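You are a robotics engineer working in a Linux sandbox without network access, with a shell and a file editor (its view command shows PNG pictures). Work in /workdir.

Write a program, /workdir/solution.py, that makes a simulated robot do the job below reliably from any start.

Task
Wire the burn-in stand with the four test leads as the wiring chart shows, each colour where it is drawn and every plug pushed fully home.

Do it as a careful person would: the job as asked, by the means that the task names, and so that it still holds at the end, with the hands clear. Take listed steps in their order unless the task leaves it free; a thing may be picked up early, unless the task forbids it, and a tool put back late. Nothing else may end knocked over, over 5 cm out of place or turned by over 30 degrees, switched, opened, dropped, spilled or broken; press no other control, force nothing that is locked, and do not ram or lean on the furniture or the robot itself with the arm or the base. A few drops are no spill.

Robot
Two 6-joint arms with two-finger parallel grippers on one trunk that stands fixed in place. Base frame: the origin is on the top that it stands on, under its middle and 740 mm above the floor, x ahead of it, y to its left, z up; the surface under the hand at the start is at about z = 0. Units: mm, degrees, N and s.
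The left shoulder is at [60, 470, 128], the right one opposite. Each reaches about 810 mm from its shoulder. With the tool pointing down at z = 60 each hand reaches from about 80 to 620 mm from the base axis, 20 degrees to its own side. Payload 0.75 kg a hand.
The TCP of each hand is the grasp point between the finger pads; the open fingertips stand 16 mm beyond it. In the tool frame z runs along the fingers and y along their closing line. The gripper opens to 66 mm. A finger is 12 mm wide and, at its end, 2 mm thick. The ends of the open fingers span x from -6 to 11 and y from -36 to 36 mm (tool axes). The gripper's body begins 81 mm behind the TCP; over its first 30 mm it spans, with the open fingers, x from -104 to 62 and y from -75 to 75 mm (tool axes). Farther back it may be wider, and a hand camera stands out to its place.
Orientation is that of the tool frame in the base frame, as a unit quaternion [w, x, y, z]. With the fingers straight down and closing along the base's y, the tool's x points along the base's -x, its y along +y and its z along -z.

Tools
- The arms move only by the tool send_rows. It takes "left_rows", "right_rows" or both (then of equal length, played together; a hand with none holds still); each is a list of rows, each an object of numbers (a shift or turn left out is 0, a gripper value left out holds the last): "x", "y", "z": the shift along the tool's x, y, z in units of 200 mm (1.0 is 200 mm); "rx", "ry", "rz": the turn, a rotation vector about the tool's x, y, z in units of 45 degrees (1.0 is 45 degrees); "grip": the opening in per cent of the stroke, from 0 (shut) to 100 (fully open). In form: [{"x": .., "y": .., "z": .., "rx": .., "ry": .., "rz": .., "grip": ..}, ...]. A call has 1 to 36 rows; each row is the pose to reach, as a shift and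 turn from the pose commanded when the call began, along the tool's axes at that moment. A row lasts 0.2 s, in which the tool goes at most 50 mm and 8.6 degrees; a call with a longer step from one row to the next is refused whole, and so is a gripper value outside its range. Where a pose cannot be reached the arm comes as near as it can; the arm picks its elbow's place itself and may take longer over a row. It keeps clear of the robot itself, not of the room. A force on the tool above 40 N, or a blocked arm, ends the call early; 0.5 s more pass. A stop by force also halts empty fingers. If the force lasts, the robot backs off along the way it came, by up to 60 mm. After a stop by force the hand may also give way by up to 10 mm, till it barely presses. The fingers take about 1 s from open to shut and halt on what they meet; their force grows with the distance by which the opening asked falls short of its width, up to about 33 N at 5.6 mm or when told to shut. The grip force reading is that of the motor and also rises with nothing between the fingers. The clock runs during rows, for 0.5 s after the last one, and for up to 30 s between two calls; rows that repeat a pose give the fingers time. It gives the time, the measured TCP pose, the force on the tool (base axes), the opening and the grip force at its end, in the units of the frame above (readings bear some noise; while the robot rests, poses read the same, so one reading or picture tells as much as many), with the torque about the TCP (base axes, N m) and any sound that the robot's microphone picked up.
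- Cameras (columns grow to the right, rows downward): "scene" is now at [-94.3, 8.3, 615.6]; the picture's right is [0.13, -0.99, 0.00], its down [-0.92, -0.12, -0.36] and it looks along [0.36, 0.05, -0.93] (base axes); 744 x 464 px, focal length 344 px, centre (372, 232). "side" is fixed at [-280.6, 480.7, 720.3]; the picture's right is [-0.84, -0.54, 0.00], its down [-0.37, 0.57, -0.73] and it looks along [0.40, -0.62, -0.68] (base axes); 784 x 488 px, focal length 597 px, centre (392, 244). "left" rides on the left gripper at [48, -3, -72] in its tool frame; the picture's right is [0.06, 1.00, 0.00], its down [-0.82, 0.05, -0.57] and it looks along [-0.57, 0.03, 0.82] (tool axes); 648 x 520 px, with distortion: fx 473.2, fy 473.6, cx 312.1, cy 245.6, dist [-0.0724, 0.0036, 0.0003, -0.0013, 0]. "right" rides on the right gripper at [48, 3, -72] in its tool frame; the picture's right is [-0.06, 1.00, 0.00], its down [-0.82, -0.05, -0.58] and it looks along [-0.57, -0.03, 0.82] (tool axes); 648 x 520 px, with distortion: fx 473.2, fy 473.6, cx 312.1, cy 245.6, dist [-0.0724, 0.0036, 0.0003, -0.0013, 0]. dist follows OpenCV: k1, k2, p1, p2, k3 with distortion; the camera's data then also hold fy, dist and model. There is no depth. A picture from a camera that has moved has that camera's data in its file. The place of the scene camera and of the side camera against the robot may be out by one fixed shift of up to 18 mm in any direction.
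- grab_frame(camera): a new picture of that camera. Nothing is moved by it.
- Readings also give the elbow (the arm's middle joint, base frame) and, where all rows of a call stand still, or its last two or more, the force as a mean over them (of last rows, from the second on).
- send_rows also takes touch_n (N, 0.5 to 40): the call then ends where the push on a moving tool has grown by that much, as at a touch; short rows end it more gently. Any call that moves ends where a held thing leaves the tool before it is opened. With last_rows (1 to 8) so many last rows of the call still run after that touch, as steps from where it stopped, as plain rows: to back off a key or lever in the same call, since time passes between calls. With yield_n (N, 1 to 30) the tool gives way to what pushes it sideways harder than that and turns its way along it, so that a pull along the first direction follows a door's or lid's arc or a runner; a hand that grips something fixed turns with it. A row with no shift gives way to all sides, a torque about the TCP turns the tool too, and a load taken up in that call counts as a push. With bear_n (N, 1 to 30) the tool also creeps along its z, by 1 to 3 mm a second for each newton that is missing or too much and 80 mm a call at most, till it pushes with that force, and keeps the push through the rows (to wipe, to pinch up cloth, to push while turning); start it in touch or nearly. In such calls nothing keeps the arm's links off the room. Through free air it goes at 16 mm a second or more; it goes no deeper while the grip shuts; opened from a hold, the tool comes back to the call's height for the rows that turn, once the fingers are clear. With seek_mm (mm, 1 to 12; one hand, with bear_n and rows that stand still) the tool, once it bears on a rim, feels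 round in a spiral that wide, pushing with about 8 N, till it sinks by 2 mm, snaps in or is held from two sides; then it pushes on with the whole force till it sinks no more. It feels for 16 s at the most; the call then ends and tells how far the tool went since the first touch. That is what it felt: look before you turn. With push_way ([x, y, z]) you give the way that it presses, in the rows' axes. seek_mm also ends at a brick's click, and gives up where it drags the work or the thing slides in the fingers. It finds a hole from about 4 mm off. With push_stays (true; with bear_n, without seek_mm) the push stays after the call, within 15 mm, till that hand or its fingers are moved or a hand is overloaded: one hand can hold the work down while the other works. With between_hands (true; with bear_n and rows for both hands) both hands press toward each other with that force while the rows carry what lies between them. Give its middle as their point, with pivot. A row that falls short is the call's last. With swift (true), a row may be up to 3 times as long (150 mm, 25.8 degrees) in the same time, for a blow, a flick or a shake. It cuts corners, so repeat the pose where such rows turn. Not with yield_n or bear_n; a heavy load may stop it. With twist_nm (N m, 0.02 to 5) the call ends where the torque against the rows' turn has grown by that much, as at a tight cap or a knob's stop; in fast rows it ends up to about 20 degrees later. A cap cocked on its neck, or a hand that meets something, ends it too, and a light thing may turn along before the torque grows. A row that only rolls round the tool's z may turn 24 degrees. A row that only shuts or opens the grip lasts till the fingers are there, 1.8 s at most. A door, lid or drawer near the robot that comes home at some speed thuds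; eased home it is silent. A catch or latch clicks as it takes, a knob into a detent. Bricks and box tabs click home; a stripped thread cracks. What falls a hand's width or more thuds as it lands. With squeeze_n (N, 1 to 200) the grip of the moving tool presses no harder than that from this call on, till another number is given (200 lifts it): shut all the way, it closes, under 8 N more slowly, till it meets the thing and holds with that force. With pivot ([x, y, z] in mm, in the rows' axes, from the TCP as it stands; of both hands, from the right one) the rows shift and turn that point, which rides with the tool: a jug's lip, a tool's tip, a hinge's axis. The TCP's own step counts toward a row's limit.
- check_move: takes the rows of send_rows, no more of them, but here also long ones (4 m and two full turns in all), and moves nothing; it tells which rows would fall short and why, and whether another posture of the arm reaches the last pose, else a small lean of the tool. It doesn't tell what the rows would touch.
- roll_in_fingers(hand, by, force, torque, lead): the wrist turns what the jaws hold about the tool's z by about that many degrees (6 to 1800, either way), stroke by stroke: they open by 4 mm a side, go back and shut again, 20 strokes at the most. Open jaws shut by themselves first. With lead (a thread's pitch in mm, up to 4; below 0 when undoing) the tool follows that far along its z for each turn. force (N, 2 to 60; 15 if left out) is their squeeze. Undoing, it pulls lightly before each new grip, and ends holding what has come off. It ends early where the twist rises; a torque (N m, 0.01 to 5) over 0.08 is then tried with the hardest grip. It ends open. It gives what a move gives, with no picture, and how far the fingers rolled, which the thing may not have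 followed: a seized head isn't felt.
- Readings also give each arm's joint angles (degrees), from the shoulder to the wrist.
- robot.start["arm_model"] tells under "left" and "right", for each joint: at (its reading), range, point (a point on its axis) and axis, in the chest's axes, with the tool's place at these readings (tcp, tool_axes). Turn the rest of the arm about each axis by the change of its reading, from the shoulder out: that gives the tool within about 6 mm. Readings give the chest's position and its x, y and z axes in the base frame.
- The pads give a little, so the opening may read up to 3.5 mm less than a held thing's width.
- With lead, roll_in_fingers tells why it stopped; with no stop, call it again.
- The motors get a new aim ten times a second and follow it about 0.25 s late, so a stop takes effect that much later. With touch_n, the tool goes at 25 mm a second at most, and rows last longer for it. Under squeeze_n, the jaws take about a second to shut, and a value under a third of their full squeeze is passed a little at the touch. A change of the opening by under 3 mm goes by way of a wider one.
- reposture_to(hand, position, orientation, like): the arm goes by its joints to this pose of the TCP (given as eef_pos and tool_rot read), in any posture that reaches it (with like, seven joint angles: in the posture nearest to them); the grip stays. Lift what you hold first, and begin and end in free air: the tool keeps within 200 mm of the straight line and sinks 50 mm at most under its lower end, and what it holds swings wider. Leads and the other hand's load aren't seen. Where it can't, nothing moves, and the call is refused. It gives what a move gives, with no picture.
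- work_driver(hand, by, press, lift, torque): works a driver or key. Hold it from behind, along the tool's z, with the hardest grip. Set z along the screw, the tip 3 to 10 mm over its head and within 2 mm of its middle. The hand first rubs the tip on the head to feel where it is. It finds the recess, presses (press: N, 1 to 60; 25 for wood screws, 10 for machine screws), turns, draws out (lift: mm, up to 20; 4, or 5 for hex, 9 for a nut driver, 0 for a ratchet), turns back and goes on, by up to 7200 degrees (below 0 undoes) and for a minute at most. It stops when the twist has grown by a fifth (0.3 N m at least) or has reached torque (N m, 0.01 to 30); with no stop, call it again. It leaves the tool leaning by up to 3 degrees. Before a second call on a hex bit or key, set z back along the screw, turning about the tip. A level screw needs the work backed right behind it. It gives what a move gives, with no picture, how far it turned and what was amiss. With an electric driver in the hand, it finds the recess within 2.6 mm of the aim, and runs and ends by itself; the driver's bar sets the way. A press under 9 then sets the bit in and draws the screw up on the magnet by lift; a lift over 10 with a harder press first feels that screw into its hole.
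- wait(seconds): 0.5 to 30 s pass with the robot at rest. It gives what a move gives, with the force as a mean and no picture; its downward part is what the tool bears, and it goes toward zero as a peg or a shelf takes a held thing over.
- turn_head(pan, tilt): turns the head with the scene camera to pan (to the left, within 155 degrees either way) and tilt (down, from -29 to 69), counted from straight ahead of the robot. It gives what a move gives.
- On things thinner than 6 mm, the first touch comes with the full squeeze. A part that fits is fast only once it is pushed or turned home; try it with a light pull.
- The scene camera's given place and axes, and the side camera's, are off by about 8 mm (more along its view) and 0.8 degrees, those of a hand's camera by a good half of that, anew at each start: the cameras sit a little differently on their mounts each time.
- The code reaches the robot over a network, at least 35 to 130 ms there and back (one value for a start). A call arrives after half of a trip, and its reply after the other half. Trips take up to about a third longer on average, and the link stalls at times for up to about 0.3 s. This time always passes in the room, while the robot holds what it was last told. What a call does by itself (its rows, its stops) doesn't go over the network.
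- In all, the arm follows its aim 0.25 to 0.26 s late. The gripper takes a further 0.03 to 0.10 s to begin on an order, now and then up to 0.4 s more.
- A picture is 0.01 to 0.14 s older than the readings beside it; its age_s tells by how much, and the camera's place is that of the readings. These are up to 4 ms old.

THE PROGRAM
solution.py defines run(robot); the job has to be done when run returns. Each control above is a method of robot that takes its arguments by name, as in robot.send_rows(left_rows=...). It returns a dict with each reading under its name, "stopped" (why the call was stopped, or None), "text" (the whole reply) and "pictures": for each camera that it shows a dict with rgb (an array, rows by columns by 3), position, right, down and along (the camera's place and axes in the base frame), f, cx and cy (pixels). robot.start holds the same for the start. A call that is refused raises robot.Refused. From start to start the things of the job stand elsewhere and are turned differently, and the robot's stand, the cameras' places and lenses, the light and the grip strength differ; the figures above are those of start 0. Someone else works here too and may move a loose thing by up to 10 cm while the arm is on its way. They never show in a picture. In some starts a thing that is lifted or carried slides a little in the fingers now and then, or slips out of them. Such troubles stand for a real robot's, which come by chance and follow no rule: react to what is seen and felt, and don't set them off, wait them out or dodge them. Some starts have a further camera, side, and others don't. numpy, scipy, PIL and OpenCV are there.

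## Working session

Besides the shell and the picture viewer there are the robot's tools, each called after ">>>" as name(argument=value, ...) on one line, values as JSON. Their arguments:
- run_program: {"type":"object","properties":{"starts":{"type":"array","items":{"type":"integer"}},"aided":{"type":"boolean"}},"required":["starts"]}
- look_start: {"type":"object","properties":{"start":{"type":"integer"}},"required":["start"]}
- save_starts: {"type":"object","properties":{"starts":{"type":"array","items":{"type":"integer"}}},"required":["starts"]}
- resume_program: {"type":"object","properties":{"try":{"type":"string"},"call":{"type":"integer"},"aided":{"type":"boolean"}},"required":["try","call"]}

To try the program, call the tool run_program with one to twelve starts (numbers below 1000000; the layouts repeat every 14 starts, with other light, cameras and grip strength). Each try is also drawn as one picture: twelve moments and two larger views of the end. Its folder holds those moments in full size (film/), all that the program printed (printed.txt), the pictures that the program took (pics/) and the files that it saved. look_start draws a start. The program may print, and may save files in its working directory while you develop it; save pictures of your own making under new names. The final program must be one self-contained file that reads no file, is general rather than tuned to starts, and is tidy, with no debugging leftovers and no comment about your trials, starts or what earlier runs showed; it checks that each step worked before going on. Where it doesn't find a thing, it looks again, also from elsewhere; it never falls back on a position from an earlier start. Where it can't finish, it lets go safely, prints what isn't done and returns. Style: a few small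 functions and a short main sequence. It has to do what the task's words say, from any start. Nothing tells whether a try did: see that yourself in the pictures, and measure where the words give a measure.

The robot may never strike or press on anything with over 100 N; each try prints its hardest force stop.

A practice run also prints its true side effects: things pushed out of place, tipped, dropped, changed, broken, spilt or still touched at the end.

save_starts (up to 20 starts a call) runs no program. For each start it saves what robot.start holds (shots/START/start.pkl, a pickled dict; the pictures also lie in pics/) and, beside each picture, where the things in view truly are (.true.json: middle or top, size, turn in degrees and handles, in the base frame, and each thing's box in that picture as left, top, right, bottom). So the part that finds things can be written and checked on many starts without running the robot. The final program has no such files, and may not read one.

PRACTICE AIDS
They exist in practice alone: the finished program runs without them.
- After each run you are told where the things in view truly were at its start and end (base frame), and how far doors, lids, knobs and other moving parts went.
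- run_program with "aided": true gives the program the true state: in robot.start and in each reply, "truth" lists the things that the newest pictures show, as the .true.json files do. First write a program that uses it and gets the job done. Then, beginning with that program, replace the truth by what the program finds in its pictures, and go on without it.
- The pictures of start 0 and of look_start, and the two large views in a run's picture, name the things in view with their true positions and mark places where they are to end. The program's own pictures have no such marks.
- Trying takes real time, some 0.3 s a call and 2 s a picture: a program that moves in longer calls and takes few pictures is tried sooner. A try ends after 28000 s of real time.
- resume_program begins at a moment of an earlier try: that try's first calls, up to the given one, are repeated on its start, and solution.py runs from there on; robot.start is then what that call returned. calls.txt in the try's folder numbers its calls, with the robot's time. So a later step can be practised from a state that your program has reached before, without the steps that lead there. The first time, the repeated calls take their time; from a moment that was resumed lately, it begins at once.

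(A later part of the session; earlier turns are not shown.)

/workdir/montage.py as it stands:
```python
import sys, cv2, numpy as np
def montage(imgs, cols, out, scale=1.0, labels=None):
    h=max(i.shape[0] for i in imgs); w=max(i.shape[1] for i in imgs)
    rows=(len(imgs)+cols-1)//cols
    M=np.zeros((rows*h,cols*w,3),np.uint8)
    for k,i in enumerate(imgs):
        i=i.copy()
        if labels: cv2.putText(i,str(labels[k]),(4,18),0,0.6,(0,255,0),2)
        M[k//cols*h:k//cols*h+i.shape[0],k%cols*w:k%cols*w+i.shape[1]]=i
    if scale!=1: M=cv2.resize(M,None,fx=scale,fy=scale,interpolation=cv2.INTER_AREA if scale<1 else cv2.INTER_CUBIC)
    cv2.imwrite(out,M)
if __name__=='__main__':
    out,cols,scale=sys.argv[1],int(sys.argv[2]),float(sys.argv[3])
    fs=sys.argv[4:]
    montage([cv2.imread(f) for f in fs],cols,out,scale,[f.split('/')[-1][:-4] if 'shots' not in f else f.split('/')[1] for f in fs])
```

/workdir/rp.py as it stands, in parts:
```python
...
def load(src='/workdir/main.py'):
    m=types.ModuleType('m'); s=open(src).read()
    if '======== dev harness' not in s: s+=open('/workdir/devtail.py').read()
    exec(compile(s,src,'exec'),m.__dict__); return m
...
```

>>> run_program(starts=[209,212,213,214,215,216,217,218,219,220,221,222])

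```text
start 209: the program ran to its end; ended at 822 s after 710 calls; force stops 0; side effects: none; picture: runs/040_start209/film.png
truly, at the start (base frame, mm): black test lead middle [103.0, 302.0, 3.0]; black plug middle [216.0, 366.0, 7.0], turned -76.0 degrees; black plug middle [233.0, 299.0, 7.0], turned -76.0 degrees; red test lead middle [120.0, 63.0, 3.0]; red plug middle [240.0, 113.0, 7.0], turned -83.0 degrees; red plug middle [249.0, 43.0, 7.0], turned -83.0 degrees; blue test lead middle [41.0, -70.0, 4.0]; blue plug middle [153.0, 0.0, 7.0], turned -73.0 degrees; blue plug middle [169.0, -66.0, 7.0], turned -76.0 degrees; yellow test lead middle [10.0, -157.0, 4.0]; yellow plug middle [135.0, -128.0, 7.0], turned -93.0 degrees; yellow plug middle [134.0, -197.0, 7.0], turned -93.0 degrees; wiring chart middle [530.0, 45.0, 133.0], turned -91.0 degrees
truly, at the end (base frame, mm): black test lead middle [162.0, 176.0, 20.0]; black plug middle [279.0, 250.0, 38.0], turned -90.0 degrees; black plug middle [279.0, 78.0, 38.0], turned -90.0 degrees; red test lead middle [162.0, 201.0, 18.0]; red plug middle [279.0, 300.0, 38.0], turned -90.0 degrees; red plug middle [279.0, 125.0, 38.0], turned -90.0 degrees; blue test lead middle [189.0, -84.0, 24.0]; blue plug middle [279.0, -25.0, 38.0], turned -90.0 degrees; blue plug middle [279.0, -200.0, 38.0], turned -91.0 degrees; yellow test lead middle [185.0, -123.0, 21.0]; yellow plug middle [279.0, 22.0, 38.0], turned -89.0 degrees; yellow plug middle [279.0, -250.0, 38.0], turned -90.0 degrees

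start 212: the program ran to its end; ended at 734 s after 691 calls; force stops 0; side effects: none; picture: runs/040_start212/film.png
truly, at the start (base frame, mm): black test lead middle [-8.0, 153.0, 3.0]; black plug middle [97.0, 229.0, 7.0], turned -70.0 degrees; black plug middle [122.0, 163.0, 7.0], turned -70.0 degrees; red test lead middle [116.0, 196.0, 6.0]; red plug middle [246.0, 192.0, 7.0], turned -109.0 degrees; red plug middle [223.0, 126.0, 7.0], turned -109.0 degrees; blue test lead middle [74.0, -82.0, 3.0]; blue plug middle [202.0, -56.0, 7.0], turned -94.0 degrees; blue plug middle [197.0, -126.0, 7.0], turned -94.0 degrees; yellow test lead middle [103.0, -219.0, 3.0]; yellow plug middle [232.0, -227.0, 7.0], turned -109.0 degrees; yellow plug middle [209.0, -293.0, 7.0], turned -109.0 degrees; wiring chart middle [524.0, 49.0, 133.0], turned -89.0 degrees
truly, at the end (base frame, mm): black test lead middle [162.0, 174.0, 18.0]; black plug middle [279.0, 250.0, 38.0], turned -90.0 degrees; black plug middle [279.0, 78.0, 38.0], turned -90.0 degrees; red test lead middle [160.0, 208.0, 21.0]; red plug middle [278.0, 300.0, 38.0], turned -90.0 degrees; red plug middle [279.0, 125.0, 38.0], turned -91.0 degrees; blue test lead middle [162.0, -112.0, 16.0]; blue plug middle [279.0, -25.0, 38.0], turned -90.0 degrees; blue plug middle [279.0, -200.0, 38.0], turned -90.0 degrees; yellow test lead middle [176.0, -114.0, 21.0]; yellow plug middle [278.0, 22.0, 38.0], turned -90.0 degrees; yellow plug middle [279.0, -250.0, 38.0], turned -90.0 degrees

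start 213: the program ran to its end; ended at 734 s after 648 calls; force stops 0; side effects: none; picture: runs/040_start213/film.png
truly, at the start (base frame, mm): black test lead middle [65.0, 292.0, 3.0]; black plug middle [178.0, 356.0, 7.0], turned -76.0 degrees; black plug middle [195.0, 288.0, 7.0], turned -76.0 degrees; red test lead middle [80.0, 151.0, 3.0]; red plug middle [199.0, 204.0, 7.0], turned -82.0 degrees; red plug middle [209.0, 135.0, 7.0], turned -82.0 degrees; blue test lead middle [63.0, -67.0, 3.0]; blue plug middle [177.0, -3.0, 7.0], turned -76.0 degrees; blue plug middle [194.0, -70.0, 7.0], turned -76.0 degrees; yellow test lead middle [103.0, -234.0, 3.0]; yellow plug middle [233.0, -244.0, 7.0], turned -110.0 degrees; yellow plug middle [209.0, -310.0, 7.0], turned -110.0 degrees; wiring chart middle [507.0, 122.0, 133.0], turned -93.0 degrees
truly, at the end (base frame, mm): black test lead middle [161.0, 171.0, 19.0]; black plug middle [279.0, 250.0, 38.0], turned -90.0 degrees; black plug middle [279.0, 78.0, 38.0], turned -90.0 degrees; red test lead middle [164.0, 197.0, 18.0]; red plug middle [279.0, 300.0, 38.0], turned -90.0 degrees; red plug middle [279.0, 125.0, 38.0], turned -90.0 degrees; blue test lead middle [162.0, -112.0, 16.0]; blue plug middle [279.0, -25.0, 38.0], turned -90.0 degrees; blue plug middle [279.0, -200.0, 38.0], turned -90.0 degrees; yellow test lead middle [176.0, -114.0, 21.0]; yellow plug middle [279.0, 22.0, 38.0], turned -90.0 degrees; yellow plug middle [279.0, -250.0, 38.0], turned -90.0 degrees

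start 214: the program ran to its end; ended at 794 s after 680 calls; force stops 0; side effects: none; picture: runs/040_start214/film.png
truly, at the start (base frame, mm): black test lead middle [85.0, 307.0, 3.0]; black plug middle [215.0, 319.0, 7.0], turned -101.0 degrees; black plug middle [202.0, 250.0, 7.0], turned -101.0 degrees; red test lead middle [34.0, 86.0, 3.0]; red plug middle [160.0, 119.0, 7.0], turned -91.0 degrees; red plug middle [159.0, 49.0, 7.0], turned -91.0 degrees; blue test lead middle [102.0, -107.0, 3.0]; blue plug middle [215.0, -67.0, 7.0], turned -73.0 degrees; blue plug middle [235.0, -134.0, 7.0], turned -73.0 degrees; yellow test lead middle [-1.0, -149.0, 3.0]; yellow plug middle [126.0, -178.0, 7.0], turned -118.0 degrees; yellow plug middle [93.0, -239.0, 7.0], turned -118.0 degrees; wiring chart middle [527.0, 29.0, 133.0], turned -92.0 degrees
truly, at the end (base frame, mm): black test lead middle [162.0, 178.0, 20.0]; black plug middle [279.0, 250.0, 38.0], turned -90.0 degrees; black plug middle [279.0, 78.0, 38.0], turned -90.0 degrees; red test lead middle [162.0, 200.0, 19.0]; red plug middle [279.0, 300.0, 38.0], turned -90.0 degrees; red plug middle [279.0, 125.0, 38.0], turned -90.0 degrees; blue test lead middle [171.0, -113.0, 36.0]; blue plug middle [279.0, -25.0, 38.0], turned -90.0 degrees; blue plug middle [279.0, -200.0, 38.0], turned -90.0 degrees; yellow test lead middle [176.0, -113.0, 48.0]; yellow plug middle [279.0, 22.0, 38.0], turned -89.0 degrees; yellow plug middle [279.0, -250.0, 38.0], turned -90.0 degrees

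start 215: the program ran to its end; ended at 852 s after 777 calls; force stops 0; side effects: none; picture: runs/040_start215/film.png
truly, at the start (base frame, mm): black test lead middle [35.0, 249.0, 3.0]; black plug middle [156.0, 200.0, 7.0], turned -128.0 degrees; black plug middle [113.0, 144.0, 7.0], turned -128.0 degrees; red test lead middle [52.0, 72.0, 3.0]; red plug middle [173.0, 24.0, 7.0], turned -127.0 degrees; red plug middle [131.0, -31.0, 7.0], turned -127.0 degrees; blue test lead middle [44.0, -216.0, 4.0]; blue plug middle [161.0, -160.0, 7.0], turned -80.0 degrees; blue plug middle [174.0, -229.0, 7.0], turned -81.0 degrees; yellow test lead middle [-9.0, -272.0, 3.0]; yellow plug middle [120.0, -286.0, 7.0], turned -110.0 degrees; yellow plug middle [94.0, -351.0, 7.0], turned -112.0 degrees; wiring chart middle [528.0, -126.0, 133.0], turned -88.0 degrees
truly, at the end (base frame, mm): black test lead middle [162.0, 78.0, 20.0]; black plug middle [279.0, 150.0, 38.0], turned -90.0 degrees; black plug middle [279.0, -22.0, 38.0], turned -90.0 degrees; red test lead middle [162.0, 100.0, 19.0]; red plug middle [279.0, 200.0, 38.0], turned -89.0 degrees; red plug middle [279.0, 25.0, 38.0], turned -90.0 degrees; blue test lead middle [161.0, -213.0, 17.0]; blue plug middle [279.0, -125.0, 38.0], turned -90.0 degrees; blue plug middle [279.0, -300.0, 38.0], turned -90.0 degrees; yellow test lead middle [177.0, -214.0, 19.0]; yellow plug middle [279.0, -78.0, 38.0], turned -90.0 degrees; yellow plug middle [279.0, -350.0, 38.0], turned -90.0 degrees

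start 216: the program ran to its end; ended at 771 s after 665 calls; force stops 0; side effects: none; picture: runs/040_start216/film.png
truly, at the start (base frame, mm): black test lead middle [76.0, 275.0, 3.0]; black plug middle [202.0, 310.0, 7.0], turned -90.0 degrees; black plug middle [202.0, 240.0, 7.0], turned -90.0 degrees; red test lead middle [69.0, 85.0, 3.0]; red plug middle [198.0, 102.0, 7.0], turned -98.0 degrees; red plug middle [189.0, 33.0, 7.0], turned -98.0 degrees; blue test lead middle [108.0, -106.0, 3.0]; blue plug middle [202.0, -17.0, 7.0], turned -62.0 degrees; blue plug middle [235.0, -79.0, 7.0], turned -62.0 degrees; yellow test lead middle [19.0, -278.0, 3.0]; yellow plug middle [132.0, -214.0, 7.0], turned -76.0 degrees; yellow plug middle [149.0, -282.0, 7.0], turned -76.0 degrees; wiring chart middle [528.0, 78.0, 133.0], turned -91.0 degrees
truly, at the end (base frame, mm): black test lead middle [177.0, 201.0, 30.0]; black plug middle [279.0, 250.0, 38.0], turned -90.0 degrees; black plug middle [278.0, 78.0, 38.0], turned -90.0 degrees; red test lead middle [161.0, 210.0, 20.0]; red plug middle [279.0, 300.0, 38.0], turned -90.0 degrees; red plug middle [279.0, 125.0, 38.0], turned -89.0 degrees; blue test lead middle [162.0, -112.0, 16.0]; blue plug middle [279.0, -25.0, 38.0], turned -90.0 degrees; blue plug middle [279.0, -200.0, 38.0], turned -90.0 degrees; yellow test lead middle [177.0, -114.0, 21.0]; yellow plug middle [279.0, 22.0, 38.0], turned -90.0 degrees; yellow plug middle [279.0, -250.0, 38.0], turned -90.0 degrees

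start 217: the program ran to its end; ended at 654 s after 607 calls; force stops 0; side effects: none; picture: runs/040_start217/film.png
truly, at the start (base frame, mm): black test lead middle [-27.0, 133.0, 2.0]; black plug middle [68.0, 222.0, 7.0], turned -62.0 degrees; black plug middle [101.0, 160.0, 7.0], turned -62.0 degrees; red test lead middle [108.0, -82.0, 3.0]; red plug middle [204.0, 7.0, 7.0], turned -63.0 degrees; red plug middle [235.0, -56.0, 7.0], turned -63.0 degrees; blue test lead middle [19.0, -92.0, 4.0]; blue plug middle [145.0, -59.0, 7.0], turned -90.0 degrees; blue plug middle [144.0, -127.0, 7.0], turned -96.0 degrees; yellow test lead middle [58.0, -214.0, 3.0]; yellow plug middle [187.0, -227.0, 7.0], turned -111.0 degrees; yellow plug middle [162.0, -292.0, 7.0], turned -111.0 degrees; wiring chart middle [542.0, -64.0, 133.0], turned -90.0 degrees
truly, at the end (base frame, mm): black test lead middle [160.0, 64.0, 19.0]; black plug middle [279.0, 150.0, 38.0], turned -91.0 degrees; black plug middle [279.0, -22.0, 38.0], turned -90.0 degrees; red test lead middle [161.0, 112.0, 18.0]; red plug middle [279.0, 200.0, 38.0], turned -90.0 degrees; red plug middle [279.0, 25.0, 38.0], turned -90.0 degrees; blue test lead middle [161.0, -211.0, 17.0]; blue plug middle [279.0, -125.0, 38.0], turned -90.0 degrees; blue plug middle [279.0, -300.0, 38.0], turned -90.0 degrees; yellow test lead middle [177.0, -215.0, 19.0]; yellow plug middle [279.0, -78.0, 38.0], turned -90.0 degrees; yellow plug middle [279.0, -350.0, 38.0], turned -90.0 degrees

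start 218: the program ran to its end; ended at 819 s after 765 calls; force stops 0; side effects: none; picture: runs/040_start218/film.png
truly, at the start (base frame, mm): black test lead middle [101.0, 299.0, 3.0]; black plug middle [218.0, 356.0, 7.0], turned -80.0 degrees; black plug middle [231.0, 287.0, 7.0], turned -80.0 degrees; red test lead middle [27.0, 108.0, 4.0]; red plug middle [156.0, 88.0, 7.0], turned -115.0 degrees; red plug middle [127.0, 24.0, 7.0], turned -115.0 degrees; blue test lead middle [93.0, 50.0, 3.0]; blue plug middle [223.0, 38.0, 7.0], turned -111.0 degrees; blue plug middle [198.0, -27.0, 7.0], turned -111.0 degrees; yellow test lead middle [45.0, -116.0, 3.0]; yellow plug middle [168.0, -157.0, 7.0], turned -124.0 degrees; yellow plug middle [129.0, -215.0, 7.0], turned -124.0 degrees; wiring chart middle [524.0, 89.0, 133.0], turned -92.0 degrees
truly, at the end (base frame, mm): black test lead middle [163.0, 179.0, 18.0]; black plug middle [279.0, 250.0, 38.0], turned -90.0 degrees; black plug middle [279.0, 78.0, 38.0], turned -90.0 degrees; red test lead middle [162.0, 202.0, 20.0]; red plug middle [279.0, 300.0, 38.0], turned -90.0 degrees; red plug middle [279.0, 125.0, 38.0], turned -90.0 degrees; blue test lead middle [163.0, -116.0, 15.0]; blue plug middle [278.0, -25.0, 38.0], turned -90.0 degrees; blue plug middle [278.0, -200.0, 38.0], turned -90.0 degrees; yellow test lead middle [177.0, -114.0, 18.0]; yellow plug middle [279.0, 22.0, 38.0], turned -90.0 degrees; yellow plug middle [279.0, -250.0, 38.0], turned -90.0 degrees

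start 219: the program ran to its end; ended at 665 s after 632 calls; force stops 0; side effects: none; picture: runs/040_start219/film.png
truly, at the start (base frame, mm): black test lead middle [58.0, 289.0, 3.0]; black plug middle [183.0, 327.0, 7.0], turned -89.0 degrees; black plug middle [184.0, 257.0, 7.0], turned -89.0 degrees; red test lead middle [29.0, 117.0, 3.0]; red plug middle [160.0, 118.0, 7.0], turned -105.0 degrees; red plug middle [141.0, 50.0, 7.0], turned -105.0 degrees; blue test lead middle [87.0, -170.0, 3.0]; blue plug middle [169.0, -69.0, 7.0], turned -55.0 degrees; blue plug middle [209.0, -126.0, 7.0], turned -55.0 degrees; yellow test lead middle [94.0, -302.0, 3.0]; yellow plug middle [191.0, -216.0, 7.0], turned -64.0 degrees; yellow plug middle [222.0, -279.0, 7.0], turned -64.0 degrees; wiring chart middle [545.0, 122.0, 133.0], turned -90.0 degrees
truly, at the end (base frame, mm): black test lead middle [164.0, 182.0, 18.0]; black plug middle [279.0, 250.0, 38.0], turned -90.0 degrees; black plug middle [279.0, 78.0, 38.0], turned -90.0 degrees; red test lead middle [162.0, 206.0, 19.0]; red plug middle [279.0, 300.0, 38.0], turned -90.0 degrees; red plug middle [279.0, 125.0, 38.0], turned -90.0 degrees; blue test lead middle [161.0, -110.0, 16.0]; blue plug middle [279.0, -25.0, 38.0], turned -90.0 degrees; blue plug middle [278.0, -200.0, 38.0], turned -89.0 degrees; yellow test lead middle [177.0, -115.0, 21.0]; yellow plug middle [279.0, 22.0, 38.0], turned -90.0 degrees; yellow plug middle [279.0, -250.0, 38.0], turned -90.0 degrees

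start 220: the program ran to its end; ended at 712 s after 643 calls; force stops 0; side effects: none; picture: runs/040_start220/film.png
truly, at the start (base frame, mm): black test lead middle [21.0, 173.0, 3.0]; black plug middle [124.0, 252.0, 7.0], turned -68.0 degrees; black plug middle [150.0, 188.0, 7.0], turned -68.0 degrees; red test lead middle [123.0, 78.0, 3.0]; red plug middle [245.0, 124.0, 7.0], turned -85.0 degrees; red plug middle [251.0, 55.0, 7.0], turned -85.0 degrees; blue test lead middle [76.0, -202.0, 3.0]; blue plug middle [200.0, -163.0, 7.0], turned -88.0 degrees; blue plug middle [203.0, -233.0, 7.0], turned -88.0 degrees; yellow test lead middle [0.0, -287.0, 3.0]; yellow plug middle [129.0, -267.0, 7.0], turned -97.0 degrees; yellow plug middle [120.0, -337.0, 7.0], turned -97.0 degrees; wiring chart middle [540.0, -4.0, 133.0], turned -90.0 degrees
truly, at the end (base frame, mm): black test lead middle [160.0, 64.0, 19.0]; black plug middle [279.0, 150.0, 38.0], turned -90.0 degrees; black plug middle [279.0, -22.0, 38.0], turned -90.0 degrees; red test lead middle [161.0, 112.0, 18.0]; red plug middle [279.0, 200.0, 38.0], turned -90.0 degrees; red plug middle [279.0, 25.0, 38.0], turned -90.0 degrees; blue test lead middle [162.0, -209.0, 16.0]; blue plug middle [279.0, -125.0, 38.0], turned -90.0 degrees; blue plug middle [279.0, -300.0, 38.0], turned -90.0 degrees; yellow test lead middle [177.0, -215.0, 21.0]; yellow plug middle [279.0, -78.0, 38.0], turned -90.0 degrees; yellow plug middle [279.0, -350.0, 38.0], turned -90.0 degrees

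start 221: the program ran to its end; ended at 782 s after 866 calls; force stops 0; side effects: none; picture: runs/040_start221/film.png
truly, at the start (base frame, mm): black test lead middle [65.0, 240.0, 3.0]; black plug middle [195.0, 226.0, 7.0], turned -111.0 degrees; black plug middle [169.0, 161.0, 7.0], turned -111.0 degrees; red test lead middle [45.0, -82.0, 3.0]; red plug middle [144.0, 3.0, 7.0], turned -65.0 degrees; red plug middle [174.0, -61.0, 7.0], turned -65.0 degrees; blue test lead middle [65.0, -242.0, 5.0]; blue plug middle [143.0, -139.0, 7.0], turned -54.0 degrees; blue plug middle [184.0, -195.0, 7.0], turned -54.0 degrees; yellow test lead middle [-33.0, -264.0, 2.0]; yellow plug middle [97.0, -258.0, 7.0], turned -103.0 degrees; yellow plug middle [81.0, -326.0, 7.0], turned -103.0 degrees; wiring chart middle [521.0, -113.0, 133.0], turned -85.0 degrees
truly, at the end (base frame, mm): black test lead middle [161.0, 65.0, 18.0]; black plug middle [279.0, 150.0, 38.0], turned -90.0 degrees; black plug middle [279.0, -22.0, 38.0], turned -90.0 degrees; red test lead middle [161.0, 112.0, 19.0]; red plug middle [279.0, 200.0, 38.0], turned -90.0 degrees; red plug middle [279.0, 25.0, 38.0], turned -90.0 degrees; blue test lead middle [161.0, -212.0, 19.0]; blue plug middle [279.0, -125.0, 38.0], turned -90.0 degrees; blue plug middle [279.0, -300.0, 38.0], turned -90.0 degrees; yellow test lead middle [177.0, -215.0, 20.0]; yellow plug middle [279.0, -78.0, 38.0], turned -89.0 degrees; yellow plug middle [279.0, -350.0, 38.0], turned -90.0 degrees

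start 222: the program ran to its end; ended at 899 s after 818 calls; force stops 0; side effects: none; picture: runs/040_start222/film.png
truly, at the start (base frame, mm): black test lead middle [80.0, 280.0, 3.0]; black plug middle [208.0, 303.0, 7.0], turned -95.0 degrees; black plug middle [201.0, 234.0, 7.0], turned -95.0 degrees; red test lead middle [117.0, 52.0, 3.0]; red plug middle [237.0, 101.0, 7.0], turned -83.0 degrees; red plug middle [246.0, 32.0, 7.0], turned -83.0 degrees; blue test lead middle [104.0, -84.0, 3.0]; blue plug middle [232.0, -55.0, 7.0], turned -93.0 degrees; blue plug middle [228.0, -125.0, 7.0], turned -93.0 degrees; yellow test lead middle [-6.0, -259.0, 3.0]; yellow plug middle [124.0, -256.0, 7.0], turned -104.0 degrees; yellow plug middle [107.0, -324.0, 7.0], turned -104.0 degrees; wiring chart middle [530.0, -171.0, 133.0], turned -93.0 degrees
truly, at the end (base frame, mm): black test lead middle [160.0, 63.0, 19.0]; black plug middle [279.0, 150.0, 38.0], turned -90.0 degrees; black plug middle [279.0, -22.0, 38.0], turned -90.0 degrees; red test lead middle [161.0, 111.0, 18.0]; red plug middle [279.0, 200.0, 38.0], turned -90.0 degrees; red plug middle [279.0, 25.0, 38.0], turned -90.0 degrees; blue test lead middle [161.0, -211.0, 17.0]; blue plug middle [279.0, -125.0, 38.0], turned -90.0 degrees; blue plug middle [279.0, -300.0, 38.0], turned -90.0 degrees; yellow test lead middle [177.0, -215.0, 19.0]; yellow plug middle [279.0, -78.0, 38.0], turned -89.0 degrees; yellow plug middle [279.0, -350.0, 38.0], turned -90.0 degrees; wiring chart middle [530.0, -171.0, 133.0], turned -93.0 degrees
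```

View /workdir/runs/040_start214/film.png

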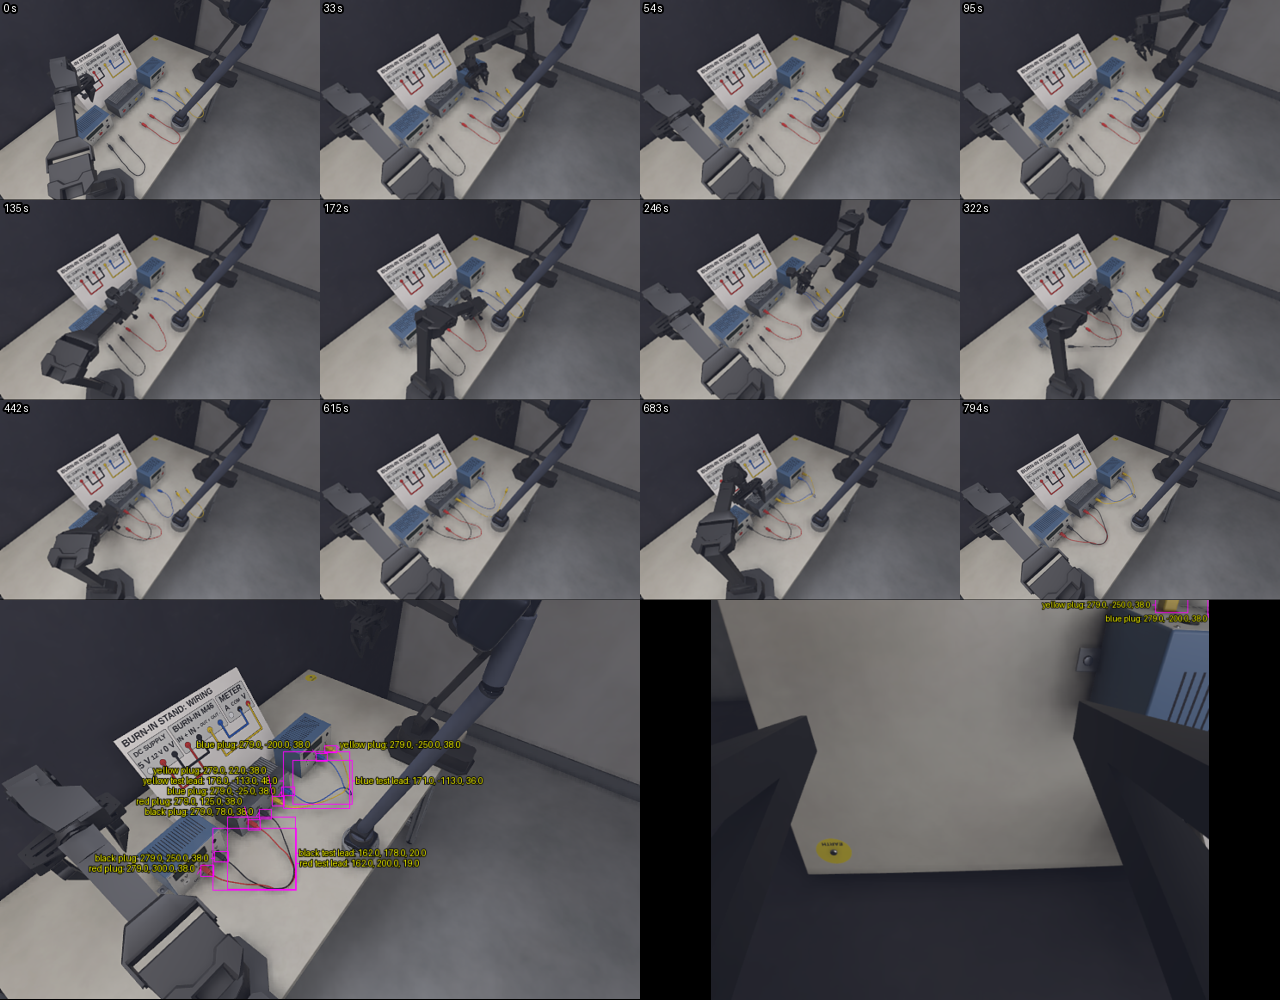

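```bash
cd /workdir && wc -c runs/040_*/printed.txt | tail -13; ls runs/040_start214/film; cmp solution.py runs/040_start214/solution.py && echo same
```

```text
0 runs/040_start209/printed.txt
0 runs/040_start212/printed.txt
0 runs/040_start213/printed.txt
0 runs/040_start214/printed.txt
0 runs/040_start215/printed.txt
0 runs/040_start216/printed.txt
0 runs/040_start217/printed.txt
0 runs/040_start218/printed.txt
0 runs/040_start219/printed.txt
0 runs/040_start220/printed.txt
0 runs/040_start221/printed.txt
0 runs/040_start222/printed.txt
0 total
00_0s.png
01_33s.png
02_54s.png
03_95s.png
04_135s.png
05_172s.png
06_246s.png
07_322s.png
08_442s.png
09_615s.png
10_683s.png
11_794s.png
same
```

>>> run_program(starts=[223,224,225,1234,2357,3480,4603,5726,6849,7972,9095,10218])

```text
start 223: the program ran to its end; ended at 823 s after 736 calls; force stops 0; side effects: none; picture: runs/041_start223/film.png
truly, at the start (base frame, mm): black test lead middle [103.0, 302.0, 3.0]; black plug middle [217.0, 366.0, 7.0], turned -76.0 degrees; black plug middle [233.0, 298.0, 7.0], turned -76.0 degrees; red test lead middle [120.0, 63.0, 3.0]; red plug middle [240.0, 113.0, 7.0], turned -83.0 degrees; red plug middle [249.0, 43.0, 7.0], turned -83.0 degrees; blue test lead middle [41.0, -70.0, 4.0]; blue plug middle [153.0, 0.0, 7.0], turned -73.0 degrees; blue plug middle [169.0, -66.0, 7.0], turned -76.0 degrees; yellow test lead middle [10.0, -157.0, 4.0]; yellow plug middle [135.0, -128.0, 7.0], turned -93.0 degrees; yellow plug middle [134.0, -197.0, 7.0], turned -93.0 degrees; wiring chart middle [530.0, 45.0, 133.0], turned -91.0 degrees
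truly, at the end (base frame, mm): black test lead middle [162.0, 176.0, 20.0]; black plug middle [279.0, 250.0, 38.0], turned -90.0 degrees; black plug middle [279.0, 78.0, 38.0], turned -91.0 degrees; red test lead middle [163.0, 200.0, 18.0]; red plug middle [279.0, 300.0, 38.0], turned -90.0 degrees; red plug middle [279.0, 125.0, 38.0], turned -90.0 degrees; blue test lead middle [189.0, -83.0, 25.0]; blue plug middle [279.0, -25.0, 38.0], turned -90.0 degrees; blue plug middle [279.0, -200.0, 38.0], turned -91.0 degrees; yellow test lead middle [185.0, -123.0, 21.0]; yellow plug middle [278.0, 22.0, 38.0], turned -89.0 degrees; yellow plug middle [279.0, -250.0, 38.0], turned -90.0 degrees

start 224: the program ran to its end; ended at 694 s after 656 calls; force stops 0; side effects: none; picture: runs/041_start224/film.png
truly, at the start (base frame, mm): black test lead middle [-8.0, 187.0, 3.0]; black plug middle [118.0, 217.0, 7.0], turned -92.0 degrees; black plug middle [116.0, 147.0, 7.0], turned -92.0 degrees; red test lead middle [109.0, -100.0, 3.0]; red plug middle [190.0, 2.0, 7.0], turned -54.0 degrees; red plug middle [232.0, -55.0, 7.0], turned -54.0 degrees; blue test lead middle [70.0, -202.0, 3.0]; blue plug middle [188.0, -141.0, 7.0], turned -77.0 degrees; blue plug middle [196.0, -208.0, 7.0], turned -81.0 degrees; yellow test lead middle [99.0, -275.0, 4.0]; yellow plug middle [223.0, -260.0, 7.0], turned -98.0 degrees; yellow plug middle [221.0, -328.0, 7.0], turned -102.0 degrees; wiring chart middle [531.0, -139.0, 133.0], turned -93.0 degrees
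truly, at the end (base frame, mm): black test lead middle [162.0, 72.0, 19.0]; black plug middle [279.0, 150.0, 38.0], turned -91.0 degrees; black plug middle [279.0, -22.0, 38.0], turned -90.0 degrees; red test lead middle [163.0, 97.0, 18.0]; red plug middle [278.0, 200.0, 38.0], turned -90.0 degrees; red plug middle [279.0, 25.0, 38.0], turned -90.0 degrees; blue test lead middle [161.0, -209.0, 16.0]; blue plug middle [279.0, -125.0, 38.0], turned -90.0 degrees; blue plug middle [279.0, -300.0, 38.0], turned -91.0 degrees; yellow test lead middle [176.0, -214.0, 21.0]; yellow plug middle [278.0, -78.0, 38.0], turned -90.0 degrees; yellow plug middle [279.0, -350.0, 38.0], turned -90.0 degrees; wiring chart middle [531.0, -139.0, 133.0], turned -93.0 degrees

start 225: the program ran to its end; ended at 767 s after 689 calls; force stops 0; side effects: none; picture: runs/041_start225/film.png
truly, at the start (base frame, mm): black test lead middle [17.0, 273.0, 3.0]; black plug middle [146.0, 296.0, 7.0], turned -96.0 degrees; black plug middle [139.0, 226.0, 7.0], turned -96.0 degrees; red test lead middle [97.0, 183.0, 3.0]; red plug middle [229.0, 180.0, 7.0], turned -110.0 degrees; red plug middle [205.0, 114.0, 7.0], turned -110.0 degrees; blue test lead middle [71.0, -121.0, 3.0]; blue plug middle [185.0, -59.0, 7.0], turned -77.0 degrees; blue plug middle [201.0, -127.0, 7.0], turned -77.0 degrees; yellow test lead middle [84.0, -279.0, 3.0]; yellow plug middle [188.0, -201.0, 7.0], turned -69.0 degrees; yellow plug middle [213.0, -266.0, 7.0], turned -69.0 degrees; wiring chart middle [514.0, -23.0, 133.0], turned -88.0 degrees
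truly, at the end (base frame, mm): black test lead middle [162.0, 176.0, 19.0]; black plug middle [279.0, 250.0, 38.0], turned -90.0 degrees; black plug middle [279.0, 78.0, 38.0], turned -91.0 degrees; red test lead middle [162.0, 197.0, 20.0]; red plug middle [279.0, 300.0, 38.0], turned -90.0 degrees; red plug middle [279.0, 125.0, 38.0], turned -90.0 degrees; blue test lead middle [161.0, -109.0, 16.0]; blue plug middle [279.0, -25.0, 38.0], turned -90.0 degrees; blue plug middle [278.0, -200.0, 38.0], turned -90.0 degrees; yellow test lead middle [176.0, -115.0, 21.0]; yellow plug middle [279.0, 22.0, 38.0], turned -90.0 degrees; yellow plug middle [278.0, -250.0, 38.0], turned -90.0 degrees

start 1234: the program ran to its end; ended at 705 s after 637 calls; force stops 0; side effects: none; picture: runs/041_start1234/film.png
truly, at the start (base frame, mm): black test lead middle [-8.0, 153.0, 3.0]; black plug middle [97.0, 229.0, 7.0], turned -70.0 degrees; black plug middle [122.0, 163.0, 7.0], turned -70.0 degrees; red test lead middle [116.0, 196.0, 6.0]; red plug middle [246.0, 192.0, 7.0], turned -109.0 degrees; red plug middle [223.0, 126.0, 7.0], turned -109.0 degrees; blue test lead middle [74.0, -82.0, 3.0]; blue plug middle [202.0, -56.0, 7.0], turned -94.0 degrees; blue plug middle [197.0, -126.0, 7.0], turned -94.0 degrees; yellow test lead middle [103.0, -219.0, 3.0]; yellow plug middle [232.0, -227.0, 7.0], turned -109.0 degrees; yellow plug middle [209.0, -293.0, 7.0], turned -109.0 degrees; wiring chart middle [524.0, 49.0, 133.0], turned -89.0 degrees
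truly, at the end (base frame, mm): black test lead middle [162.0, 170.0, 18.0]; black plug middle [279.0, 250.0, 38.0], turned -90.0 degrees; black plug middle [279.0, 78.0, 38.0], turned -90.0 degrees; red test lead middle [161.0, 213.0, 20.0]; red plug middle [279.0, 300.0, 38.0], turned -90.0 degrees; red plug middle [279.0, 125.0, 38.0], turned -91.0 degrees; blue test lead middle [162.0, -112.0, 16.0]; blue plug middle [279.0, -25.0, 38.0], turned -90.0 degrees; blue plug middle [279.0, -200.0, 38.0], turned -90.0 degrees; yellow test lead middle [176.0, -114.0, 21.0]; yellow plug middle [279.0, 22.0, 38.0], turned -90.0 degrees; yellow plug middle [279.0, -250.0, 38.0], turned -90.0 degrees

start 2357: the program ran to its end; ended at 778 s after 771 calls; force stops 0; side effects: none; picture: runs/041_start2357/film.png
truly, at the start (base frame, mm): black test lead middle [35.0, 249.0, 3.0]; black plug middle [156.0, 200.0, 7.0], turned -128.0 degrees; black plug middle [113.0, 144.0, 7.0], turned -128.0 degrees; red test lead middle [52.0, 72.0, 3.0]; red plug middle [173.0, 24.0, 7.0], turned -127.0 degrees; red plug middle [131.0, -31.0, 7.0], turned -127.0 degrees; blue test lead middle [44.0, -216.0, 4.0]; blue plug middle [161.0, -160.0, 7.0], turned -80.0 degrees; blue plug middle [174.0, -229.0, 7.0], turned -81.0 degrees; yellow test lead middle [-9.0, -272.0, 3.0]; yellow plug middle [120.0, -286.0, 7.0], turned -110.0 degrees; yellow plug middle [94.0, -351.0, 7.0], turned -112.0 degrees; wiring chart middle [528.0, -126.0, 133.0], turned -88.0 degrees
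truly, at the end (base frame, mm): black test lead middle [162.0, 78.0, 20.0]; black plug middle [279.0, 150.0, 38.0], turned -90.0 degrees; black plug middle [279.0, -22.0, 38.0], turned -90.0 degrees; red test lead middle [162.0, 101.0, 19.0]; red plug middle [279.0, 200.0, 38.0], turned -90.0 degrees; red plug middle [279.0, 25.0, 38.0], turned -90.0 degrees; blue test lead middle [164.0, -219.0, 18.0]; blue plug middle [279.0, -125.0, 38.0], turned -90.0 degrees; blue plug middle [279.0, -300.0, 38.0], turned -90.0 degrees; yellow test lead middle [177.0, -213.0, 23.0]; yellow plug middle [279.0, -78.0, 38.0], turned -90.0 degrees; yellow plug middle [279.0, -350.0, 38.0], turned -90.0 degrees

start 3480: the program ran to its end; ended at 806 s after 745 calls; force stops 0; side effects: none; picture: runs/041_start3480/film.png
truly, at the start (base frame, mm): black test lead middle [101.0, 299.0, 3.0]; black plug middle [218.0, 356.0, 7.0], turned -80.0 degrees; black plug middle [231.0, 287.0, 7.0], turned -80.0 degrees; red test lead middle [27.0, 108.0, 4.0]; red plug middle [156.0, 88.0, 7.0], turned -114.0 degrees; red plug middle [127.0, 24.0, 7.0], turned -115.0 degrees; blue test lead middle [93.0, 50.0, 3.0]; blue plug middle [223.0, 38.0, 7.0], turned -111.0 degrees; blue plug middle [198.0, -27.0, 7.0], turned -111.0 degrees; yellow test lead middle [45.0, -116.0, 3.0]; yellow plug middle [168.0, -157.0, 7.0], turned -124.0 degrees; yellow plug middle [129.0, -215.0, 7.0], turned -124.0 degrees; wiring chart middle [523.0, 89.0, 133.0], turned -92.0 degrees
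truly, at the end (base frame, mm): black test lead middle [162.0, 179.0, 18.0]; black plug middle [278.0, 250.0, 38.0], turned -90.0 degrees; black plug middle [278.0, 78.0, 38.0], turned -90.0 degrees; red test lead middle [162.0, 202.0, 20.0]; red plug middle [279.0, 300.0, 38.0], turned -90.0 degrees; red plug middle [279.0, 125.0, 38.0], turned -90.0 degrees; blue test lead middle [161.0, -111.0, 17.0]; blue plug middle [279.0, -25.0, 38.0], turned -90.0 degrees; blue plug middle [279.0, -200.0, 38.0], turned -90.0 degrees; yellow test lead middle [177.0, -115.0, 19.0]; yellow plug middle [279.0, 22.0, 38.0], turned -90.0 degrees; yellow plug middle [279.0, -250.0, 38.0], turned -90.0 degrees

start 4603: the program ran to its end; ended at 809 s after 834 calls; force stops 0; side effects: none; picture: runs/041_start4603/film.png
truly, at the start (base frame, mm): black test lead middle [65.0, 240.0, 3.0]; black plug middle [195.0, 226.0, 7.0], turned -111.0 degrees; black plug middle [169.0, 161.0, 7.0], turned -111.0 degrees; red test lead middle [45.0, -82.0, 3.0]; red plug middle [144.0, 3.0, 7.0], turned -65.0 degrees; red plug middle [174.0, -61.0, 7.0], turned -65.0 degrees; blue test lead middle [65.0, -242.0, 5.0]; blue plug middle [143.0, -139.0, 7.0], turned -54.0 degrees; blue plug middle [184.0, -195.0, 7.0], turned -54.0 degrees; yellow test lead middle [-33.0, -264.0, 2.0]; yellow plug middle [97.0, -258.0, 7.0], turned -103.0 degrees; yellow plug middle [81.0, -326.0, 7.0], turned -103.0 degrees; wiring chart middle [521.0, -113.0, 133.0], turned -85.0 degrees
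truly, at the end (base frame, mm): black test lead middle [160.0, 65.0, 18.0]; black plug middle [278.0, 150.0, 38.0], turned -90.0 degrees; black plug middle [279.0, -22.0, 38.0], turned -90.0 degrees; red test lead middle [161.0, 114.0, 19.0]; red plug middle [279.0, 200.0, 38.0], turned -90.0 degrees; red plug middle [279.0, 25.0, 38.0], turned -91.0 degrees; blue test lead middle [162.0, -211.0, 19.0]; blue plug middle [279.0, -125.0, 38.0], turned -90.0 degrees; blue plug middle [279.0, -300.0, 38.0], turned -91.0 degrees; yellow test lead middle [177.0, -214.0, 20.0]; yellow plug middle [279.0, -78.0, 38.0], turned -89.0 degrees; yellow plug middle [279.0, -350.0, 38.0], turned -90.0 degrees

start 5726: the program ran to its end; ended at 775 s after 703 calls; force stops 0; side effects: none; picture: runs/041_start5726/film.png
truly, at the start (base frame, mm): black test lead middle [-9.0, 187.0, 3.0]; black plug middle [118.0, 217.0, 7.0], turned -92.0 degrees; black plug middle [116.0, 147.0, 7.0], turned -92.0 degrees; red test lead middle [109.0, -100.0, 3.0]; red plug middle [190.0, 2.0, 7.0], turned -54.0 degrees; red plug middle [232.0, -55.0, 7.0], turned -54.0 degrees; blue test lead middle [70.0, -202.0, 3.0]; blue plug middle [188.0, -140.0, 7.0], turned -77.0 degrees; blue plug middle [196.0, -208.0, 7.0], turned -81.0 degrees; yellow test lead middle [99.0, -275.0, 4.0]; yellow plug middle [223.0, -260.0, 7.0], turned -98.0 degrees; yellow plug middle [221.0, -328.0, 7.0], turned -102.0 degrees; wiring chart middle [531.0, -139.0, 133.0], turned -93.0 degrees
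truly, at the end (base frame, mm): black test lead middle [161.0, 76.0, 20.0]; black plug middle [278.0, 150.0, 38.0], turned -90.0 degrees; black plug middle [279.0, -22.0, 38.0], turned -90.0 degrees; red test lead middle [162.0, 99.0, 18.0]; red plug middle [279.0, 200.0, 38.0], turned -90.0 degrees; red plug middle [279.0, 25.0, 38.0], turned -90.0 degrees; blue test lead middle [162.0, -209.0, 17.0]; blue plug middle [279.0, -125.0, 38.0], turned -90.0 degrees; blue plug middle [279.0, -300.0, 38.0], turned -91.0 degrees; yellow test lead middle [176.0, -214.0, 21.0]; yellow plug middle [279.0, -78.0, 38.0], turned -90.0 degrees; yellow plug middle [279.0, -350.0, 38.0], turned -90.0 degrees; wiring chart middle [531.0, -139.0, 133.0], turned -93.0 degrees

start 6849: the program ran to its end; ended at 785 s after 740 calls; force stops 0; side effects: none; picture: runs/041_start6849/film.png
truly, at the start (base frame, mm): black test lead middle [65.0, 292.0, 3.0]; black plug middle [178.0, 356.0, 7.0], turned -76.0 degrees; black plug middle [195.0, 288.0, 7.0], turned -76.0 degrees; red test lead middle [80.0, 151.0, 3.0]; red plug middle [199.0, 204.0, 7.0], turned -82.0 degrees; red plug middle [209.0, 135.0, 7.0], turned -82.0 degrees; blue test lead middle [63.0, -67.0, 3.0]; blue plug middle [177.0, -3.0, 7.0], turned -76.0 degrees; blue plug middle [194.0, -70.0, 7.0], turned -76.0 degrees; yellow test lead middle [103.0, -234.0, 3.0]; yellow plug middle [233.0, -244.0, 7.0], turned -110.0 degrees; yellow plug middle [209.0, -310.0, 7.0], turned -110.0 degrees; wiring chart middle [507.0, 122.0, 133.0], turned -93.0 degrees
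truly, at the end (base frame, mm): black test lead middle [161.0, 172.0, 19.0]; black plug middle [278.0, 250.0, 38.0], turned -90.0 degrees; black plug middle [279.0, 78.0, 38.0], turned -90.0 degrees; red test lead middle [164.0, 197.0, 18.0]; red plug middle [279.0, 300.0, 38.0], turned -90.0 degrees; red plug middle [279.0, 125.0, 38.0], turned -90.0 degrees; blue test lead middle [161.0, -112.0, 16.0]; blue plug middle [279.0, -25.0, 38.0], turned -90.0 degrees; blue plug middle [278.0, -200.0, 38.0], turned -90.0 degrees; yellow test lead middle [176.0, -114.0, 21.0]; yellow plug middle [279.0, 22.0, 38.0], turned -89.0 degrees; yellow plug middle [278.0, -250.0, 38.0], turned -90.0 degrees

start 7972: the program ran to its end; ended at 840 s after 722 calls; force stops 0; side effects: none; picture: runs/041_start7972/film.png
truly, at the start (base frame, mm): black test lead middle [76.0, 275.0, 3.0]; black plug middle [202.0, 310.0, 7.0], turned -90.0 degrees; black plug middle [202.0, 240.0, 7.0], turned -90.0 degrees; red test lead middle [69.0, 85.0, 3.0]; red plug middle [198.0, 102.0, 7.0], turned -98.0 degrees; red plug middle [189.0, 33.0, 7.0], turned -98.0 degrees; blue test lead middle [108.0, -106.0, 3.0]; blue plug middle [202.0, -17.0, 7.0], turned -62.0 degrees; blue plug middle [235.0, -79.0, 7.0], turned -62.0 degrees; yellow test lead middle [19.0, -278.0, 3.0]; yellow plug middle [132.0, -214.0, 7.0], turned -76.0 degrees; yellow plug middle [149.0, -282.0, 7.0], turned -76.0 degrees; wiring chart middle [528.0, 78.0, 133.0], turned -91.0 degrees
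truly, at the end (base frame, mm): black test lead middle [170.0, 180.0, 13.0]; black plug middle [279.0, 250.0, 38.0], turned -90.0 degrees; black plug middle [279.0, 78.0, 38.0], turned -90.0 degrees; red test lead middle [163.0, 204.0, 18.0]; red plug middle [279.0, 300.0, 38.0], turned -106.0 degrees; red plug middle [279.0, 125.0, 38.0], turned -91.0 degrees; blue test lead middle [161.0, -112.0, 17.0]; blue plug middle [278.0, -25.0, 38.0], turned -90.0 degrees; blue plug middle [279.0, -200.0, 38.0], turned -90.0 degrees; yellow test lead middle [176.0, -114.0, 21.0]; yellow plug middle [279.0, 22.0, 38.0], turned -90.0 degrees; yellow plug middle [279.0, -250.0, 38.0], turned -90.0 degrees

start 9095: the program ran to its end; ended at 829 s after 717 calls; force stops 0; side effects: none; picture: runs/041_start9095/film.png
truly, at the start (base frame, mm): black test lead middle [58.0, 289.0, 3.0]; black plug middle [182.0, 327.0, 7.0], turned -89.0 degrees; black plug middle [184.0, 257.0, 7.0], turned -89.0 degrees; red test lead middle [29.0, 117.0, 3.0]; red plug middle [160.0, 118.0, 7.0], turned -105.0 degrees; red plug middle [141.0, 50.0, 7.0], turned -105.0 degrees; blue test lead middle [87.0, -170.0, 3.0]; blue plug middle [169.0, -69.0, 7.0], turned -55.0 degrees; blue plug middle [209.0, -126.0, 7.0], turned -55.0 degrees; yellow test lead middle [94.0, -302.0, 3.0]; yellow plug middle [191.0, -216.0, 7.0], turned -64.0 degrees; yellow plug middle [222.0, -279.0, 7.0], turned -64.0 degrees; wiring chart middle [545.0, 122.0, 133.0], turned -90.0 degrees
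truly, at the end (base frame, mm): black test lead middle [163.0, 180.0, 18.0]; black plug middle [279.0, 250.0, 38.0], turned -90.0 degrees; black plug middle [279.0, 78.0, 38.0], turned -90.0 degrees; red test lead middle [162.0, 205.0, 19.0]; red plug middle [279.0, 300.0, 38.0], turned -90.0 degrees; red plug middle [279.0, 125.0, 38.0], turned -91.0 degrees; blue test lead middle [162.0, -110.0, 16.0]; blue plug middle [279.0, -25.0, 38.0], turned -90.0 degrees; blue plug middle [278.0, -200.0, 38.0], turned -90.0 degrees; yellow test lead middle [177.0, -115.0, 21.0]; yellow plug middle [279.0, 22.0, 38.0], turned -90.0 degrees; yellow plug middle [279.0, -250.0, 38.0], turned -90.0 degrees

start 10218: the program ran to its end; ended at 751 s after 708 calls; force stops 0; side effects: none; picture: runs/041_start10218/film.png
truly, at the start (base frame, mm): black test lead middle [80.0, 280.0, 3.0]; black plug middle [208.0, 303.0, 7.0], turned -95.0 degrees; black plug middle [201.0, 234.0, 7.0], turned -95.0 degrees; red test lead middle [117.0, 52.0, 3.0]; red plug middle [237.0, 101.0, 7.0], turned -83.0 degrees; red plug middle [246.0, 32.0, 7.0], turned -83.0 degrees; blue test lead middle [104.0, -84.0, 3.0]; blue plug middle [232.0, -56.0, 7.0], turned -93.0 degrees; blue plug middle [228.0, -125.0, 7.0], turned -93.0 degrees; yellow test lead middle [-6.0, -259.0, 3.0]; yellow plug middle [124.0, -256.0, 7.0], turned -104.0 degrees; yellow plug middle [107.0, -324.0, 7.0], turned -104.0 degrees; wiring chart middle [530.0, -171.0, 133.0], turned -93.0 degrees
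truly, at the end (base frame, mm): black test lead middle [160.0, 63.0, 19.0]; black plug middle [279.0, 150.0, 38.0], turned -89.0 degrees; black plug middle [279.0, -22.0, 38.0], turned -90.0 degrees; red test lead middle [161.0, 111.0, 18.0]; red plug middle [279.0, 200.0, 38.0], turned -90.0 degrees; red plug middle [279.0, 25.0, 38.0], turned -90.0 degrees; blue test lead middle [162.0, -209.0, 16.0]; blue plug middle [279.0, -125.0, 38.0], turned -90.0 degrees; blue plug middle [279.0, -300.0, 38.0], turned -90.0 degrees; yellow test lead middle [177.0, -215.0, 21.0]; yellow plug middle [279.0, -78.0, 38.0], turned -90.0 degrees; yellow plug middle [279.0, -350.0, 38.0], turned -90.0 degrees; wiring chart middle [530.0, -171.0, 133.0], turned -93.0 degrees
```

```bash
cd /workdir && python3 - <<'E'
import glob,json,cv2,numpy as np
from montage import montage
fs=sorted(glob.glob('runs/041_start7972/pics/*_left.png'),key=lambda f:int(f.split('/')[-1].split('_')[0]))
near=[f for f in fs if abs(json.load(open(f[:-4]+'.json'))['position'][1]-300)<20 and json.load(open(f[:-4]+'.json'))['position'][2]<200]
print([f.split('/')[-1] for f in near])
sel=near[-8:]
montage([cv2.convertScaleAbs(cv2.imread(f)[::-1,::-1][170:480,170:490],alpha=1.4) for f in sel],4,'v/a.png',1,[f.split('/')[-1][:3] for f in sel])
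E
cat runs/041_*/printed.txt | wc -c; cmp solution.py runs/041_start7972/solution.py && echo same
```

```text
['381_left.png', '561_left.png', '598_left.png', '600_left.png', '602_left.png', '604_left.png', '618_left.png', '728_left.png']
0
same
```

View /workdir/v/a.png

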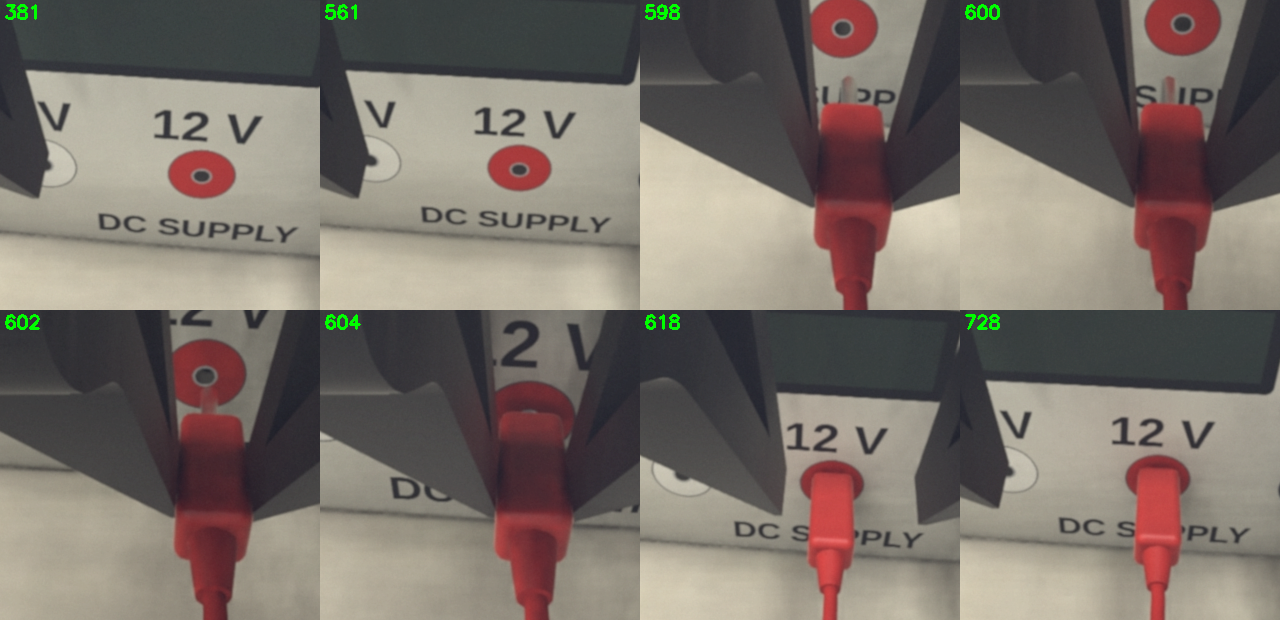

